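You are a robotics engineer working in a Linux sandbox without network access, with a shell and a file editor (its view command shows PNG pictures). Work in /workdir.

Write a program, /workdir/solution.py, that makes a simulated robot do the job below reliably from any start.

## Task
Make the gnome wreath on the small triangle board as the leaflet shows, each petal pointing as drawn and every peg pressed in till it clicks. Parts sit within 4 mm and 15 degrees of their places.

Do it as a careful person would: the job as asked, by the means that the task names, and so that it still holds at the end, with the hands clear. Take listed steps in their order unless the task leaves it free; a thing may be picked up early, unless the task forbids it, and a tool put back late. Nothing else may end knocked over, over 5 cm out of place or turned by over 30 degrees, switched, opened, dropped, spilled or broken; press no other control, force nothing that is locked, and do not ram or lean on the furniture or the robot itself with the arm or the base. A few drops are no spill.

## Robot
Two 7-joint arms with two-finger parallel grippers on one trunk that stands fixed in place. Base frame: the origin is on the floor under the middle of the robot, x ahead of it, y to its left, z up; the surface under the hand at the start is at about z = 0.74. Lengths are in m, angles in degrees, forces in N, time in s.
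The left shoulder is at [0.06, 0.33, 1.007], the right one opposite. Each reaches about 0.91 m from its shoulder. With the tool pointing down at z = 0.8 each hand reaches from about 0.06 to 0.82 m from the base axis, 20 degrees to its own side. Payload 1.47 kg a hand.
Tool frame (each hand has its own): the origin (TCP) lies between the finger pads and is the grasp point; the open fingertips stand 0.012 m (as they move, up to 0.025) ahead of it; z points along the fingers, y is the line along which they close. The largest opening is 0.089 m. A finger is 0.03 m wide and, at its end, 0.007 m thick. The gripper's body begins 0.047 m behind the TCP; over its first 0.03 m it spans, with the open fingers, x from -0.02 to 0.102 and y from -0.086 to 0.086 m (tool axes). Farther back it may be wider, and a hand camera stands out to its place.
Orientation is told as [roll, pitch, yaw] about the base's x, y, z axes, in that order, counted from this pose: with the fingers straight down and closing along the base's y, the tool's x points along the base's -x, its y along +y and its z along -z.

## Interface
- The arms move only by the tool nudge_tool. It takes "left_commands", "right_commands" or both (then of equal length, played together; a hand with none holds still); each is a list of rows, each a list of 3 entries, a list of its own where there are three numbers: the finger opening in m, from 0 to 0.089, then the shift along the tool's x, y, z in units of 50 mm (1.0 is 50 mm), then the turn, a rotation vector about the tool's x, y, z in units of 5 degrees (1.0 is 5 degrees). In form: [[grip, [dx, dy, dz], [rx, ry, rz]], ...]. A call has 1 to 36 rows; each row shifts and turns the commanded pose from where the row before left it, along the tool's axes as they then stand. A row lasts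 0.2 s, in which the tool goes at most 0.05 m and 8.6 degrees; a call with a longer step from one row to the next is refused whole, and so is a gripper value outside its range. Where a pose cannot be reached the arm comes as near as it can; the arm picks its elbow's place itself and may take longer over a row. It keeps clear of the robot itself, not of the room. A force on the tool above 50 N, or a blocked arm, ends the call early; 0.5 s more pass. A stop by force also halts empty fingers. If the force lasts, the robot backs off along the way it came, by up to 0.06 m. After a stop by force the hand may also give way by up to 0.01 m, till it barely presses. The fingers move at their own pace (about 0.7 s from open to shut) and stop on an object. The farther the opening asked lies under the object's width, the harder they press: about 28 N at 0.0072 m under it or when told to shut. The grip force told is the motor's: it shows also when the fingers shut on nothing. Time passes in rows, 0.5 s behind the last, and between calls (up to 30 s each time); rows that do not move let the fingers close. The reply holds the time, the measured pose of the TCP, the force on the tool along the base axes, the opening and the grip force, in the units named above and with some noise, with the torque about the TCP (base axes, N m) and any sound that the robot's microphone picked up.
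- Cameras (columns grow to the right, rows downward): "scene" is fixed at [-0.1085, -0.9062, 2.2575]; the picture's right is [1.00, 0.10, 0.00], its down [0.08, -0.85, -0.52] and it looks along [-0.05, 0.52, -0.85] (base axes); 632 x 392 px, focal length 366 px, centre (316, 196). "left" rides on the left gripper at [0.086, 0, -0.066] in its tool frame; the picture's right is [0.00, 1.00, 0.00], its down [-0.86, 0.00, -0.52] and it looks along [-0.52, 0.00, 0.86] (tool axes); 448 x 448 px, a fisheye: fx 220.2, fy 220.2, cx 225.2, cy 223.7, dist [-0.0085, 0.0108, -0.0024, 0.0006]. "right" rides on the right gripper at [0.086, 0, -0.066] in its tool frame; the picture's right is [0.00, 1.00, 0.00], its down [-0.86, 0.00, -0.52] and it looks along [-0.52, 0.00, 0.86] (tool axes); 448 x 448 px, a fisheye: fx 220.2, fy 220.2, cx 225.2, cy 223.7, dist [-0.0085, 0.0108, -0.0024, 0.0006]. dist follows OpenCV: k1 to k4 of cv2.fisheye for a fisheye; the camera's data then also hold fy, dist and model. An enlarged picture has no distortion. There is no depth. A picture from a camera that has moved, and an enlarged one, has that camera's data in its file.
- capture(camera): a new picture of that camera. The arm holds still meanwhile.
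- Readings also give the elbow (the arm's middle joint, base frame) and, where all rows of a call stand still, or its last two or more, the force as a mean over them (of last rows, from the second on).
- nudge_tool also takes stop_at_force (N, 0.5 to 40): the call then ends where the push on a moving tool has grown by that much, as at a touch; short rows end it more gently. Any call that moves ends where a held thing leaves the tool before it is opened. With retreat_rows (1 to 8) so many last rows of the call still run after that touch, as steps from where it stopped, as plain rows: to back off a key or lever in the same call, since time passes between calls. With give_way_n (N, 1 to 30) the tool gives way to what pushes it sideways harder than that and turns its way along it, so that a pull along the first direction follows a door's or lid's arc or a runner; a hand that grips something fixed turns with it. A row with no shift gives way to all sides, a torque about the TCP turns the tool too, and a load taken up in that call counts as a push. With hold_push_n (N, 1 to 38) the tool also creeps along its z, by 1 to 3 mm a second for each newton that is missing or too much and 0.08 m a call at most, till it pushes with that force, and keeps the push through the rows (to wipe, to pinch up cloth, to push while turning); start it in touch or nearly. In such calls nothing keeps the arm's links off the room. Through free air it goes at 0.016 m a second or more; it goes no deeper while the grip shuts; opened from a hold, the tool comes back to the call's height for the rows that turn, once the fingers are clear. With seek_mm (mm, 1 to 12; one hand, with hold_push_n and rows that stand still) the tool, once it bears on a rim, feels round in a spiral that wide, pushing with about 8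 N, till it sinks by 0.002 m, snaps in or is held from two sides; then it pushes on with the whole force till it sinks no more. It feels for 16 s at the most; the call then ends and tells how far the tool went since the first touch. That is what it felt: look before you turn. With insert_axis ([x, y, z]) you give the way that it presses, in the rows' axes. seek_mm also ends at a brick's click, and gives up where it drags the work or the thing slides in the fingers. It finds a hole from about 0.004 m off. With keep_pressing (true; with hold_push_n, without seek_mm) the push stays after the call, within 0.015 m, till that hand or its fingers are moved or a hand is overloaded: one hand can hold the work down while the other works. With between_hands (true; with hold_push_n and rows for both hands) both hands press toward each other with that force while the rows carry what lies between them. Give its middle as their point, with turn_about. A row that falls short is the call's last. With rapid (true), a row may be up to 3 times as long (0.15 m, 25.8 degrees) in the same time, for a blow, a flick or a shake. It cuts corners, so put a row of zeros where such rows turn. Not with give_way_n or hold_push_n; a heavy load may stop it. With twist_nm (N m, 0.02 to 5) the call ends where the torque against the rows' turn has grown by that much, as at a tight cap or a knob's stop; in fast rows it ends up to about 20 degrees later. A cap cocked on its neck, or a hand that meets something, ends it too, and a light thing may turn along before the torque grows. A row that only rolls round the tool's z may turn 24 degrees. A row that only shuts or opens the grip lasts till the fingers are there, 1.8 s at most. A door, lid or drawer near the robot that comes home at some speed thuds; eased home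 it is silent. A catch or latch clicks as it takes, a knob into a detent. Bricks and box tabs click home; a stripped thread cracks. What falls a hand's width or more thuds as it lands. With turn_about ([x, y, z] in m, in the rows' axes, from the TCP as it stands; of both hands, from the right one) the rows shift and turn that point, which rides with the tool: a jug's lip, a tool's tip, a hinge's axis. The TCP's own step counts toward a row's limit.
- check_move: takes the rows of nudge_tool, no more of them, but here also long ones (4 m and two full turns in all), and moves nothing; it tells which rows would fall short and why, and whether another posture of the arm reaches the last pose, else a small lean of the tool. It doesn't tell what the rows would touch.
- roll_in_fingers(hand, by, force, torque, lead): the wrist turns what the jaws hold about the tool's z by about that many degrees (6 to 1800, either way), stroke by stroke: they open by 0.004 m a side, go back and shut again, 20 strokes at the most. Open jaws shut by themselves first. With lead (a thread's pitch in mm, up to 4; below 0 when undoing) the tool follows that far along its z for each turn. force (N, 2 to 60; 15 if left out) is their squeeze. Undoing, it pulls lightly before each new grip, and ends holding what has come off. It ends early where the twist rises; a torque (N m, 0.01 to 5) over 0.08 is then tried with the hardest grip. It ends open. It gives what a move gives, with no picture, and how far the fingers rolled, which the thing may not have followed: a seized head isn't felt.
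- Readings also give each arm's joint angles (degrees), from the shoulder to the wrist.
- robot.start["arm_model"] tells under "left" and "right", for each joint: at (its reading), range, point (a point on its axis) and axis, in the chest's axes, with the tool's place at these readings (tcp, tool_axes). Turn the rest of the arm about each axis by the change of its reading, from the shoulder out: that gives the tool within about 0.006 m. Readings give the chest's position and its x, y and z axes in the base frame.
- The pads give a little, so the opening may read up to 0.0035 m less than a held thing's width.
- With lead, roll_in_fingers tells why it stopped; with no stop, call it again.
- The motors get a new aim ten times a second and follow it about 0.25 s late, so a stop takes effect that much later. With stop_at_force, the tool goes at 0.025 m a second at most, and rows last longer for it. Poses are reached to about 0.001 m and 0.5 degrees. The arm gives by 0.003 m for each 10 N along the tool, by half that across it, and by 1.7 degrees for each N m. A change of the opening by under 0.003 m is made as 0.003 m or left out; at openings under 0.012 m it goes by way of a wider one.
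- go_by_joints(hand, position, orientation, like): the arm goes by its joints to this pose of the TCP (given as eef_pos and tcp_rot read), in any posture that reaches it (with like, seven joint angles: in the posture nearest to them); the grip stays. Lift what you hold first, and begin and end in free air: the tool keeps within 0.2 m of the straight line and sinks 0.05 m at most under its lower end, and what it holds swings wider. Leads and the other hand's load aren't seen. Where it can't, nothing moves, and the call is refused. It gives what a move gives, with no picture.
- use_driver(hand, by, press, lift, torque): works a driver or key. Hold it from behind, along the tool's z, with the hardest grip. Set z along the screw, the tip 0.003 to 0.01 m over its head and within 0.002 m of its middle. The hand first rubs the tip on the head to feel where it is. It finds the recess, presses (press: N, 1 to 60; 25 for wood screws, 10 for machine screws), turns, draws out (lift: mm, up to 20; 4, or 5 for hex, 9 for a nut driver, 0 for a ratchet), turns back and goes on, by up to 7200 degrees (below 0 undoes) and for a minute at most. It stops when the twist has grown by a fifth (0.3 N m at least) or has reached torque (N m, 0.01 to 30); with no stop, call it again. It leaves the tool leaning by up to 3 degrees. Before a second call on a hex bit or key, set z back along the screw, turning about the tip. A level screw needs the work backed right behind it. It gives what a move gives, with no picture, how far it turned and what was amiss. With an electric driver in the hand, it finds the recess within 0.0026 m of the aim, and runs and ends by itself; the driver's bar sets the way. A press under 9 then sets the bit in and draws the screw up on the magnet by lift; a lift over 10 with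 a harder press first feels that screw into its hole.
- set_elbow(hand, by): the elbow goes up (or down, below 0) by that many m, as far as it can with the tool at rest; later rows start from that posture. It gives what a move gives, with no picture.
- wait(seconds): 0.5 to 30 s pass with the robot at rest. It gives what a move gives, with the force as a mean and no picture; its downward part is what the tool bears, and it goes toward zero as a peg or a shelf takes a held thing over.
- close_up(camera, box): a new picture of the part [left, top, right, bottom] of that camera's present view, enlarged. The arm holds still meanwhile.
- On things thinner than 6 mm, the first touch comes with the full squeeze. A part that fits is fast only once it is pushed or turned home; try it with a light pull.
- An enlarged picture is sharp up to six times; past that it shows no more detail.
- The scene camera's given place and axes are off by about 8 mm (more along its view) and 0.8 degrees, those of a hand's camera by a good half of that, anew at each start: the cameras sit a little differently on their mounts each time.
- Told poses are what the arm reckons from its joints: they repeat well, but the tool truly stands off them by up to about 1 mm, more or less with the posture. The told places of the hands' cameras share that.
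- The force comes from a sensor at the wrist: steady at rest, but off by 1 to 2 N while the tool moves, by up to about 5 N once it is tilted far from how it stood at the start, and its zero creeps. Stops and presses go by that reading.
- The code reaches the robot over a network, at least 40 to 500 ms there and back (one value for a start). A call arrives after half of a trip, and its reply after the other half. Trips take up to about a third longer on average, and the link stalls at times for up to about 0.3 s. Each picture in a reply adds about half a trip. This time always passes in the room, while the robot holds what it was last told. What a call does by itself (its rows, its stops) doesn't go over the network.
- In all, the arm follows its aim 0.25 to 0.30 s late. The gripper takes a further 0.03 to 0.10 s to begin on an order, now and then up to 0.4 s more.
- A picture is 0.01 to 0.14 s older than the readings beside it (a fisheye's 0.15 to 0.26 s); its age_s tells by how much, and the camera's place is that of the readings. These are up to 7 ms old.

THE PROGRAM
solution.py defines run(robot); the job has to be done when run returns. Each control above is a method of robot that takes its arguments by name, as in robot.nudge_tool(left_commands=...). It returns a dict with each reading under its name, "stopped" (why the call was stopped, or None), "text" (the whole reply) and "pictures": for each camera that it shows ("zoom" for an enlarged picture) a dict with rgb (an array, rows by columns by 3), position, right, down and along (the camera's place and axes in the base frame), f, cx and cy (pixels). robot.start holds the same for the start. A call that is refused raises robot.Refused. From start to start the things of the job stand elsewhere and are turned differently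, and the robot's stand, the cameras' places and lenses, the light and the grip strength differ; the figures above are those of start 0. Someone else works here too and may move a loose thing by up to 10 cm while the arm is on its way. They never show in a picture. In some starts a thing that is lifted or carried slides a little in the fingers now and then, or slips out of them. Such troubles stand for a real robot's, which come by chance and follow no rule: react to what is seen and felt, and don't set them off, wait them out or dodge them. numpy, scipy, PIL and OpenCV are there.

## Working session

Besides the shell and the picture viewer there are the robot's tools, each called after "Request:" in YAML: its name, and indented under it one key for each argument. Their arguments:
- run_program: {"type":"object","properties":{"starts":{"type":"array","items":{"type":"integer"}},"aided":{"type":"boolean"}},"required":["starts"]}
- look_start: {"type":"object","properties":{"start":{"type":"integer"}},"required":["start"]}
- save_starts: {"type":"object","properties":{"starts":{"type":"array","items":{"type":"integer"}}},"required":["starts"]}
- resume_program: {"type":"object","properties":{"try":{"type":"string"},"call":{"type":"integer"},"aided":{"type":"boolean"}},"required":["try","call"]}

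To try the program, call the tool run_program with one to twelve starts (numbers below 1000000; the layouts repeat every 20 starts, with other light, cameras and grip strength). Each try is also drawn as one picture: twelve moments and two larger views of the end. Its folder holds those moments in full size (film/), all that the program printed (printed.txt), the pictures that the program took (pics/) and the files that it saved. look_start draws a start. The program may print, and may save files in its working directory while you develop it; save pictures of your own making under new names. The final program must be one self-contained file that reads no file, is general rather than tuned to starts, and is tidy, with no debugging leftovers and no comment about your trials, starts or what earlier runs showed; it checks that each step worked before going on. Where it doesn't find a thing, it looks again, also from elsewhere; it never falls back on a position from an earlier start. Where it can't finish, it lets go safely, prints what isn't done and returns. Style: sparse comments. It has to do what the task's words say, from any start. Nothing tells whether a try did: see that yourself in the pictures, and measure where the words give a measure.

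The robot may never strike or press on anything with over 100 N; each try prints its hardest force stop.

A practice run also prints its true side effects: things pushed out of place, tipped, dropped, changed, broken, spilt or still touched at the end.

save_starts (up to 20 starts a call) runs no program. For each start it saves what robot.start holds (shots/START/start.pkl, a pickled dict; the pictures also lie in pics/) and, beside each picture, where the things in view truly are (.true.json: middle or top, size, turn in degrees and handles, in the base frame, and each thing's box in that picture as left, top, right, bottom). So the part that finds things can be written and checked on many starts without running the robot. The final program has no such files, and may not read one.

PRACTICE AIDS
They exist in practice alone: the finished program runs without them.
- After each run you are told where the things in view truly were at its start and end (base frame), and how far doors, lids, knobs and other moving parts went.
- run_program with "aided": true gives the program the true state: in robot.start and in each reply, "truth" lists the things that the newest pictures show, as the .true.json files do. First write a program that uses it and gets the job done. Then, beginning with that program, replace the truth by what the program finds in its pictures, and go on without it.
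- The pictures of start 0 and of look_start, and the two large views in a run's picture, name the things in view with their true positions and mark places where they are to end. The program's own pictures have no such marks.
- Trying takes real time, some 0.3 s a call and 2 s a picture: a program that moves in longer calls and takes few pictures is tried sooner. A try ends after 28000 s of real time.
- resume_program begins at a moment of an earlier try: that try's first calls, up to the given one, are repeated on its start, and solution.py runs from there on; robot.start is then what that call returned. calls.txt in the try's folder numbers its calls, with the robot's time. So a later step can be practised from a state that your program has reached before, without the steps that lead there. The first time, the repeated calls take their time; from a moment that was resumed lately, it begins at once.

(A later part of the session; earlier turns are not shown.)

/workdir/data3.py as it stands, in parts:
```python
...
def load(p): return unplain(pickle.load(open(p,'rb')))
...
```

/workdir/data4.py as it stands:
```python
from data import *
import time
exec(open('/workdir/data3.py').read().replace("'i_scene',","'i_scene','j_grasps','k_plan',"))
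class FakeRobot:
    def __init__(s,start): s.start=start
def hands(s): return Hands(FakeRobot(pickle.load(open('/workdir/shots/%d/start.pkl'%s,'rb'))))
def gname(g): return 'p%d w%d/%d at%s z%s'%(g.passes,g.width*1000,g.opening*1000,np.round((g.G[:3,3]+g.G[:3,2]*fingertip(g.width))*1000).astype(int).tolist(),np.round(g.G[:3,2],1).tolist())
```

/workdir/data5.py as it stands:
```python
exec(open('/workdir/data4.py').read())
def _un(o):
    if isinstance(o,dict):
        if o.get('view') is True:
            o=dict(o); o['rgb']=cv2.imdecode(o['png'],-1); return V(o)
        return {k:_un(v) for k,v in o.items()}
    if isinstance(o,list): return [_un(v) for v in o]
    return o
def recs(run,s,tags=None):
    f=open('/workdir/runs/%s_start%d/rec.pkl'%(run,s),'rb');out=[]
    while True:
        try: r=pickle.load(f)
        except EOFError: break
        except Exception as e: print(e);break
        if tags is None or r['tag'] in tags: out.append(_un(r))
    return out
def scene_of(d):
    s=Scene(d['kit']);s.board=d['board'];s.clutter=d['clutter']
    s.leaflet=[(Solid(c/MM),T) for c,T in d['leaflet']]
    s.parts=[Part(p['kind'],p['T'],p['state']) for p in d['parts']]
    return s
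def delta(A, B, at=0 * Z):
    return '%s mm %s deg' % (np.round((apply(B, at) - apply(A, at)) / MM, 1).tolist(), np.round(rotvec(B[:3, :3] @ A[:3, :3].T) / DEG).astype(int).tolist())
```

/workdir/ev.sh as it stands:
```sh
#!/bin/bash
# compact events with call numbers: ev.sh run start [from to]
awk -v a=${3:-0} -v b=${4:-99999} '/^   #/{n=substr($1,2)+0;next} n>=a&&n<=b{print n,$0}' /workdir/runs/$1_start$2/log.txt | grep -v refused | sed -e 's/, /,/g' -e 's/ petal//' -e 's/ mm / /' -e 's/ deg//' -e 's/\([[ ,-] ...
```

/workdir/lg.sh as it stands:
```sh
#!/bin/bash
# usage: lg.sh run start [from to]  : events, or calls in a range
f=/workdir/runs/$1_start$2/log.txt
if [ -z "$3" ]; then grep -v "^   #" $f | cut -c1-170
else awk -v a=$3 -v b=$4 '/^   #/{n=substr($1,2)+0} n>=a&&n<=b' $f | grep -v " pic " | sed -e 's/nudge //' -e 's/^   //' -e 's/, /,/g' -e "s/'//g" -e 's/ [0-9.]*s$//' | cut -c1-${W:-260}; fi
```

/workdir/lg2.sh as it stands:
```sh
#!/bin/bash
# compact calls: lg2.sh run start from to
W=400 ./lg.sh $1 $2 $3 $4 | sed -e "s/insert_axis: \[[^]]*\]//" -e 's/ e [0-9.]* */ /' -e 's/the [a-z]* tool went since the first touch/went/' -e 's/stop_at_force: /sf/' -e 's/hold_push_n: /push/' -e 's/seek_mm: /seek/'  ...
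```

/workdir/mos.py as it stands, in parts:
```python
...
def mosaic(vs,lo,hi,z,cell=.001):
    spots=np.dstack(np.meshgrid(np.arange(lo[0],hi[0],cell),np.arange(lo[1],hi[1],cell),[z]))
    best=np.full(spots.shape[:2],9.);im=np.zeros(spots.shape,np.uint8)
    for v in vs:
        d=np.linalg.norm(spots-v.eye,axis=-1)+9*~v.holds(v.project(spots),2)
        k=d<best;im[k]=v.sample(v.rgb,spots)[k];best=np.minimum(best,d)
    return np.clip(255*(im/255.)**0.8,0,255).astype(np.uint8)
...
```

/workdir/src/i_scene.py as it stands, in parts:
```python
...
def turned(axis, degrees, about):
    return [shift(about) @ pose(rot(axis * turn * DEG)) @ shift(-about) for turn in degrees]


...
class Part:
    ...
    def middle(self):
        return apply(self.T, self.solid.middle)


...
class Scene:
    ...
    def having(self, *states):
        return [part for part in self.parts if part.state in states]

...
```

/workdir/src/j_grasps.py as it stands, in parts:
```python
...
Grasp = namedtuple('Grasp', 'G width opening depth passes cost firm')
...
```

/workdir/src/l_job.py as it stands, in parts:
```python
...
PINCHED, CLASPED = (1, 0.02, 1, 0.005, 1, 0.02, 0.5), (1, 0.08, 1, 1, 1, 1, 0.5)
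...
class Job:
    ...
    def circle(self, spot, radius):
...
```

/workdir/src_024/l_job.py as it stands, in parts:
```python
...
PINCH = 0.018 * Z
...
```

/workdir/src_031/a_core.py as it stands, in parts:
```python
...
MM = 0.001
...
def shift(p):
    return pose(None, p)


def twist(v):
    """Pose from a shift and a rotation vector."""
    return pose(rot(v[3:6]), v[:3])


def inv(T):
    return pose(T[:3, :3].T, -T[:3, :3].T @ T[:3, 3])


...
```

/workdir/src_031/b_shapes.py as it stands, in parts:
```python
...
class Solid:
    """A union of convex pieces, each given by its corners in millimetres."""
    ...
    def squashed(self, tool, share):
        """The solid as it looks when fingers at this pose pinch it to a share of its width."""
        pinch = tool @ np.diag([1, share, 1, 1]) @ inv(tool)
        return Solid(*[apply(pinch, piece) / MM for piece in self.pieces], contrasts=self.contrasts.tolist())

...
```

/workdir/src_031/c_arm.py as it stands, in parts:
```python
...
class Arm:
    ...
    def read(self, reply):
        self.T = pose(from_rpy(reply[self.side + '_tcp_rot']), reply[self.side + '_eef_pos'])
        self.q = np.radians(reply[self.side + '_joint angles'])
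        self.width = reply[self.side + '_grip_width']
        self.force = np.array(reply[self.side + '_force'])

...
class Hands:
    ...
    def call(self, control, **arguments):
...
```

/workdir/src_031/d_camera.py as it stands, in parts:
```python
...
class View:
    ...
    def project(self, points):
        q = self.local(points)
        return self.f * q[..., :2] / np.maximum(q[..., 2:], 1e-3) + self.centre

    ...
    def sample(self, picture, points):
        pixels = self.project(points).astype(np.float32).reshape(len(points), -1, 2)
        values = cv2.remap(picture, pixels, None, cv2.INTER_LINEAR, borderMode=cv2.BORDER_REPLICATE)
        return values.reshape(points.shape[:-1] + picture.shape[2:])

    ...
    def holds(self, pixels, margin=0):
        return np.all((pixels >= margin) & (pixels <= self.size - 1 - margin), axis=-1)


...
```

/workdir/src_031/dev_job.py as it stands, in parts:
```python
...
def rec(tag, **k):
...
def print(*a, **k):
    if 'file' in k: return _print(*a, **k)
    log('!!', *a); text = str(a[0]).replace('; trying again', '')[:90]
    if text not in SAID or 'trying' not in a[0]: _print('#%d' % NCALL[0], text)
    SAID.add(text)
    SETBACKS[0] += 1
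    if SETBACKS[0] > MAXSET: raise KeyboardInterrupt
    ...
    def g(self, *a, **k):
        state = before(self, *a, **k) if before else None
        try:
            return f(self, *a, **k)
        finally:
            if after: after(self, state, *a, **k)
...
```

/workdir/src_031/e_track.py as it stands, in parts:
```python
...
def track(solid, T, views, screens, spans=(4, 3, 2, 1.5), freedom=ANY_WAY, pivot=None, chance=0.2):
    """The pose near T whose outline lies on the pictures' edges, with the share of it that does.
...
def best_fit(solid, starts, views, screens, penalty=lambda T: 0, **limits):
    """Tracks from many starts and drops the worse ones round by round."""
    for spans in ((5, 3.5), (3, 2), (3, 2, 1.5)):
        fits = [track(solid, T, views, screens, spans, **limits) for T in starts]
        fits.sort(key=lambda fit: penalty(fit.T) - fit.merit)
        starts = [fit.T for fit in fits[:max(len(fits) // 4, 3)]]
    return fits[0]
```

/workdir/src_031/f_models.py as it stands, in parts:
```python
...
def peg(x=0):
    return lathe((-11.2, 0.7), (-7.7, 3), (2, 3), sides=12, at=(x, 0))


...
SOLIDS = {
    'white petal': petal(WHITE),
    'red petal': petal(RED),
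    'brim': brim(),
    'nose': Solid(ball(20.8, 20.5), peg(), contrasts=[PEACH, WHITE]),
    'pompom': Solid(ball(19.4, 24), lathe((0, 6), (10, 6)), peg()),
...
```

View /workdir/tmp/a.png

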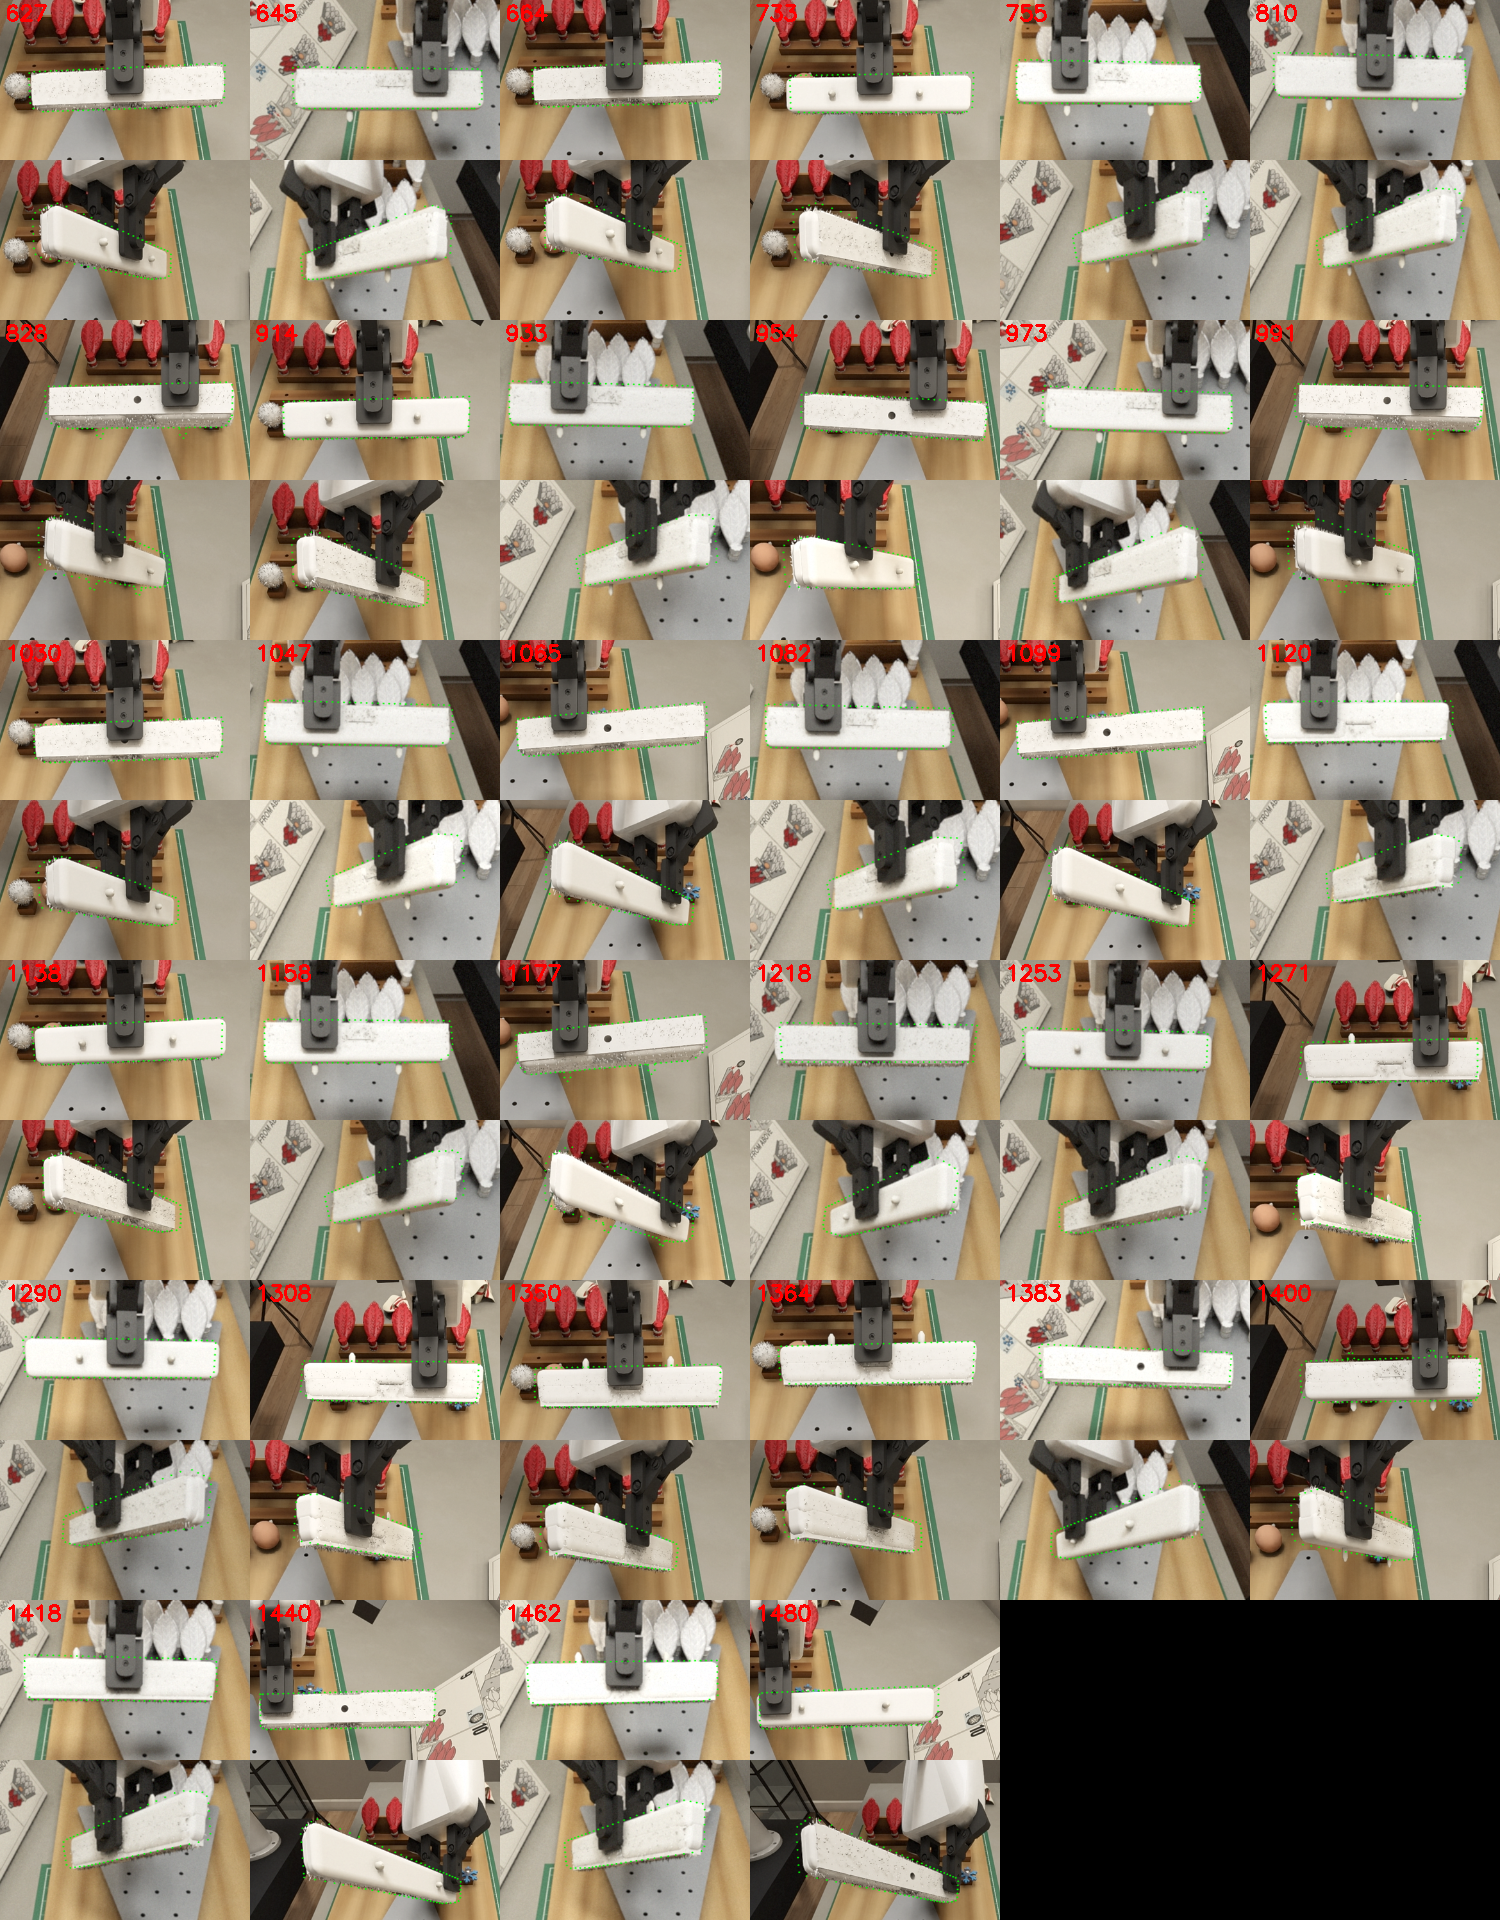

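```bash
cd /workdir; export OMP_NUM_THREADS=1 OPENBLAS_NUM_THREADS=1; cat > t59.py <<'E'
exec(open('data5.py').read())
exec(open('src/l_job.py').read())
import sys
R=pickle.load(open('tmp/brims.pkl','rb'))
TR={645:'D',755:'D',810:'D',933:'D',973:'D',1047:'D',1082:'D',1158:'D',1400:'D',1120:'U',1271:'U',1308:'U',1350:'U',1364:'U',1418:'U',1462:'U'}
PEGS=Solid(peg(-40),peg(40));BODY=Solid(SOLIDS['brim'].pieces[0]/MM)
sel=[r for r in R if r['run']=='034_start61'][:26:1]+[r for r in R if r['run'][:3]!='024' and r['run']!='034_start61'][:12]
out=[]
for r in sel[int(sys.argv[1])::2]:
    r=_un(r);g=Grasp(**r['grasp']);views=r['views'];width=r['width']
    chance, swing = np.random.default_rng(0), 0.012 / SOLIDS['brim'].radius
    share = np.clip((width - 2 * MM) / g.width, 0.58, 1)
    def fit_near(T, freedom, count):
        solid = SOLIDS['brim'].squashed(inv(T), share)
        upsets = chance.normal(0, [0.006, 0.006, 0.005, swing / 2, swing, swing], (count, 6)) * freedom[:6]
        starts = [T] + [shift(PINCH) @ twist(upset) @ shift(-PINCH) @ T for upset in upsets]
        return best_fit(solid, starts, views, [], freedom=freedom, pivot=PINCH, chance=0.33)
    res={}
    for ch in turned(X,range(0,360,90),Z*.0175):
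        T=inv(g.G)@ch;z=T[:3,2];name='D' if z[2]<-.7 else 'U' if z[2]>.7 else 'S+' if z[1]>0 else 'S-'
        f=fit_near(T,PINCHED,30)
        pg=track(PEGS.squashed(inv(f.T),share),f.T,views,[(BODY.squashed(inv(f.T),share),f.T)],(3,2,1.5),(1,1,1,.005,.005,.005,.5),chance=.33)
        res[name]='%s%s %.2f/%3.0f p%.2f/%3.0f'%('*' if ch[1,1]>.9 else ' ',name,f.score,f.merit,pg.score,max(pg.merit,-99))
    print(r['run'][-2:],r['call'],TR.get(r['call'],'S') if r['run'][-2:]=='61' else '?','w%.0f'%(width/MM),*[res.get(k,'') for k in ('D','U','S+','S-')],flush=True)
E
(timeout 400 python3 t59.py 0 > tmp/o0 2>&1 & timeout 400 python3 t59.py 1 > tmp/o1 2>&1; wait); cat tmp/o0 tmp/o1 | sort -k3,3 -s
```

```text
41 367 ? w20  D 0.44/ 10 p0.10/ -7 *U 0.45/ 10 p0.23/ -1  S+ 0.62/ 23 p0.30/ -0  S- 0.61/ 23 p0.05/ -3
71 457 ? w19 *D 0.67/ 30 p0.58/  7  U 0.59/ 23 p0.26/ -1  S+ 0.56/ 19 p0.09/ -1  S- 0.57/ 19 p0.11/ -4
73 480 ? w19 *D 0.66/ 30 p0.51/  5  U 0.61/ 25 p0.23/ -1  S+ 0.61/ 22 p0.05/ -2  S- 0.59/ 21 p0.03/ -4
75 486 ? w19 *D 0.66/ 30 p0.54/  6  U 0.59/ 23 p0.26/ -1  S+ 0.57/ 20 p0.04/ -2  S- 0.58/ 20 p0.07/ -4
79 408 ? w19 *D 0.71/ 34 p0.59/  7  U 0.62/ 25 p0.17/ -2  S+ 0.61/ 23 p0.05/ -2  S- 0.60/ 22 p0.04/ -4
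62 455 ? w19 *D 0.66/ 29 p0.53/  5  U 0.59/ 22 p0.19/ -2  S+ 0.57/ 19 p0.05/ -2  S- 0.58/ 20 p0.03/ -4
41 385 ? w20 *D 0.57/ 22 p0.55/  6  U 0.51/ 16 p0.14/ -2  S+ 0.54/ 17 p0.05/ -2  S- 0.53/ 17 p0.00/-99
72 540 ? w24 *D 0.61/ 25 p0.51/  5  U 0.55/ 20 p0.29/ -1  S+ 0.56/ 19 p0.03/ -2  S- 0.52/ 16 p0.07/ -4
74 639 ? w19 *D 0.68/ 31 p0.63/  8  U 0.60/ 24 p0.26/ -1  S+ 0.59/ 21 p0.11/ -1  S- 0.58/ 20 p0.06/ -4
76 449 ? w18 *D 0.68/ 32 p0.60/  7  U 0.61/ 24 p0.26/ -1  S+ 0.58/ 21 p0.05/ -2  S- 0.58/ 20 p0.04/ -4
60 468 ? w19 *D 0.69/ 32 p0.53/  6  U 0.61/ 24 p0.22/ -2  S+ 0.61/ 23 p0.08/ -2  S- 0.60/ 22 p0.05/ -4
63 451 ? w19 *D 0.68/ 32 p0.65/  9  U 0.62/ 25 p0.31/ -0  S+ 0.60/ 22 p0.09/ -2  S- 0.59/ 21 p0.11/ -4
61 755 D w19 *D 0.38/  4 p0.44/  3  U 0.40/  5 p0.18/ -2  S+ 0.50/ 13 p0.06/ -2  S- 0.52/ 15 p0.00/-99
61 933 D w19 *D 0.46/ 11 p0.47/  4  U 0.41/  7 p0.20/ -2  S+ 0.49/ 13 p0.12/ -2  S- 0.52/ 14 p0.19/ -1
61 973 D w19 *D 0.49/ 15 p0.43/  3  U 0.43/  9 p0.21/ -1  S+ 0.55/ 18 p0.10/ -2  S- 0.56/ 20 p0.08/ -1
61 645 D w19 *D 0.50/ 16 p0.47/  4  U 0.40/  6 p0.26/ -1  S+ 0.57/ 20 p0.01/ -2  S- 0.57/ 20 p0.00/-99
61 810 D w19 *D 0.50/ 15 p0.51/  5  U 0.36/  2 p0.18/ -2  S+ 0.50/ 14 p0.07/ -4  S- 0.52/ 15 p0.01/ -2
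61 1047 D w19 *D 0.48/ 13 p0.49/  4  U 0.39/  5 p0.20/ -2  S+ 0.50/ 13 p0.09/ -2  S- 0.53/ 16 p0.12/ -1
61 1082 D w19 *D 0.48/ 13 p0.46/  4  U 0.40/  6 p0.24/ -1  S+ 0.51/ 14 p0.05/ -2  S- 0.54/ 16 p0.14/ -1
61 1158 D w19 *D 0.46/ 11 p0.50/  5  U 0.41/  6 p0.21/ -2  S+ 0.49/ 12 p0.10/ -2  S- 0.51/ 14 p0.04/ -1
61 627 S w20  D 0.48/ 14 p0.10/ -6  U 0.51/ 16 p0.26/ -1 *S+ 0.62/ 24 p0.31/ -0  S- 0.62/ 24 p0.13/ -2
61 664 S w20 *D 0.48/ 14 p0.13/ -6  U 0.50/ 15 p0.26/ -1  S+ 0.62/ 23 p0.31/ -0  S- 0.62/ 23 p0.07/ -3
61 828 S w22 *D 0.49/ 14 p0.08/ -7  U 0.52/ 16 p0.17/ -2  S+ 0.49/ 12 p0.20/ -1  S- 0.48/ 11 p0.10/ -2
61 1030 S w20  D 0.44/ 10 p0.12/ -6 *U 0.45/ 10 p0.29/ -1  S+ 0.58/ 20 p0.35/  0  S- 0.58/ 20 p0.16/ -2
61 1065 S w21 *D 0.42/  8 p0.14/ -5  U 0.47/ 13 p0.15/ -2  S+ 0.56/ 20 p0.29/ -0  S- 0.56/ 20 p0.09/ -3
61 1099 S w20 *D 0.44/ 10 p0.14/ -5  U 0.50/ 16 p0.15/ -2  S+ 0.36/  3 p0.29/ -0  S- 0.59/ 22 p0.12/ -3
61 1138 S w20 *D 0.44/ 10 p0.11/ -7  U 0.47/ 12 p0.21/ -2  S+ 0.59/ 21 p0.21/ -1  S- 0.59/ 21 p0.23/ -1
61 1177 S w22 *D 0.46/ 13 p0.15/ -5  U 0.49/ 14 p0.16/ -2  S+ 0.42/  8 p0.01/ -1  S- 0.42/  8 p0.08/ -2
61 1253 S w20  D 0.30/ -3 p0.11/ -6  U 0.34/  1 p0.19/ -2 *S+ 0.50/ 13 p0.21/ -2  S- 0.49/ 13 p0.03/ -2
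61 1290 S w20 *D 0.32/ -1 p0.09/ -7  U 0.31/ -2 p0.28/ -1  S+ 0.52/ 15 p0.24/ -1  S- 0.50/ 13 p0.04/ -2
61 733 S w20  D 0.42/  8 p0.11/ -6  U 0.43/  9 p0.29/ -1  S+ 0.59/ 21 p0.05/ -2 *S- 0.59/ 21 p0.23/ -1
61 914 S w20  D 0.40/  7 p0.10/ -6 *U 0.45/ 10 p0.30/ -0  S+ 0.57/ 19 p0.17/ -1  S- 0.56/ 19 p0.23/ -2
61 954 S w20 *D 0.36/  3 p0.12/ -6  U 0.40/  6 p0.24/ -1  S+ 0.44/  8 p0.22/ -1  S- 0.45/  9 p0.13/ -3
61 991 S w22 *D 0.50/ 15 p0.07/ -7  U 0.55/ 18 p0.26/ -1  S+ 0.45/  9 p0.12/ -1  S- 0.42/  7 p0.10/ -2
61 1218 S w20  D 0.33/ -0 p0.07/ -7  U 0.35/  2 p0.19/ -2  S+ 0.45/ 10 p0.10/ -3 *S- 0.42/  7 p0.15/ -1
61 1120 U w19 *D 0.48/ 13 p0.12/ -6  U 0.51/ 15 p0.49/  2  S+ 0.61/ 22 p0.06/ -2  S- 0.63/ 23 p0.00/-99
61 1271 U w19  D 0.49/ 14 p0.10/ -7 *U 0.58/ 21 p0.85/  6  S+ 0.64/ 24 p0.00/-99  S- 0.62/ 22 p0.06/ -2
61 1308 U w19  D 0.53/ 17 p0.12/ -6 *U 0.58/ 21 p0.85/  6  S+ 0.67/ 26 p0.10/ -1  S- 0.64/ 24 p0.03/ -2
```

```bash
cd /workdir; export OMP_NUM_THREADS=1 OPENBLAS_NUM_THREADS=1; ./lg2.sh 034 72 868 879 | cut -c1-150; grep -n "thud" runs/034_start72/log.txt | cut -c1-40; ./ev.sh 034 72 820 868 | cut -c1-100; cat > mosaic.py <<'E'
# mosaic.py run start call... : top view of the surveys
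exec(open('data5.py').read())
import sys
f=open('runs/%s_start%s/rec.pkl'%tuple(sys.argv[1:3]),'rb');ims=[]
while True:
    try: r=pickle.load(f)
    except Exception: break
    if r['tag']!='stock' or str(r['call']) not in sys.argv[3:]: continue
    r=_un(r);sc=scene_of(r['scene']);vs=r['views'];y0=sc.kit[1,3]+.75;x0=sc.kit[0,3]+.42
    xs,ys=np.meshgrid(np.arange(x0,x0-.68,-.001),np.arange(y0,y0-1.5,-.001),indexing='ij')
    P=np.dstack([xs,ys,np.full_like(xs,sc.table+.015)])
    best=np.full(xs.shape,9.);im=np.zeros(xs.shape+(3,),np.uint8)
    for v in vs:
        d=np.linalg.norm(P[...,:2]-v.eye[:2],axis=-1);ok=v.holds(v.project(P),2)&(d<best)
        im[ok]=v.sample(v.rgb,P)[ok];best[ok]=d[ok]
    for p in sc.having('loose'): cv2.circle(im,(int((y0-p.middle[1])/.001),int((x0-p.middle[0])/.001)),30,(0,255,0),1)
    print('top left',x0.round(3),y0.round(3));ims.append(im)
cv2.imwrite('tmp/a.png',np.vstack(ims)[...,::-1])
E
timeout 200 python3 mosaic.py 034 72 971
```

```text
#868 1822.3 l 13  [.6603,.244,.8338] [5.0,25.3,-100.3] F [.4,.4,-.5] w.0561  
LAST 0.50 [.0,.1,.0] mm [0,0,1] deg
#870 1823.7 l 2  [.6673,.2589,.7984] [5.1,25.3,-99.8] F [.8,.3,-.1] w.0561  
#871 1825.8 l 7 {sf8} [.6715,.2724,.771] [5.0,25.3,-99.4] F [.6,.7,-.1] w.0561  
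#872 1827.5 l 3  [.6721,.2715,.7715] [5.0,25.3,-99.3] F [.6,.4,.4] w.0211  
#873 1829.5 l 6 {sf12} [.6713,.2716,.7966] [5.0,25.3,-99.3] F [.4,.5,-.5] w.0211  
#874 1831.4 l 6 {sf12} [.6721,.2723,.8219] [5.0,25.3,-99.3] F [.3,.5,-.6] w.0211  
#875 1833.3 l 6  [.6714,.2719,.8721] [5.0,25.3,-99.3] F [.5,.6,-.5] w.0211  
#876 1834.9 l 24  [.6515,.254,.9401] [2.6,16.7,-110.0] F [.3,.4,-.2] w.0  {heard: thud,stopped in row 5 (left hand): the held thing left the tool; the
!! the pompom slipped out; trying again
#877 1837.6 l 9  [.6519,.2539,.9425] [.1,.0,-70.0] F [.4,.3,-.1] w.0887  
#878 1838.9 l 3  [.6518,.2539,.9425] [.1,.0,-70.0] F [.3,.4,-.2] w.0887  
550:   #475 952.9 nudge r 20  [0.4447, 0
1034:   #876 1834.9 nudge l 24  [0.6515,
823 === FILL pompom [,182,]
834 EXAMINE pompom [.28 .026 .766] True [.4,.1,-1.5] [5,-1,0]
834 PICK pompom loose [.28 .026 .766] left p1 w38/55 at[5,3,24] z[.9,.5,-] t5
836 LAST .68 [.1,.3,-] [0,0,1]
850 INS .67 w21.7 [-.6,.2,-.5] [-11,2,2]
850 SETDOWN left pompom
867 EXAMINE pompom [.673 .286 .752] True [1.7,1.1,-1.9] [10,0,15]
867 PICK pompom loose [.673 .286 .752] left p0 w38/55 at[2,4,20] z[.4,.6,-.7] t25
top left 0.86 0.797
```

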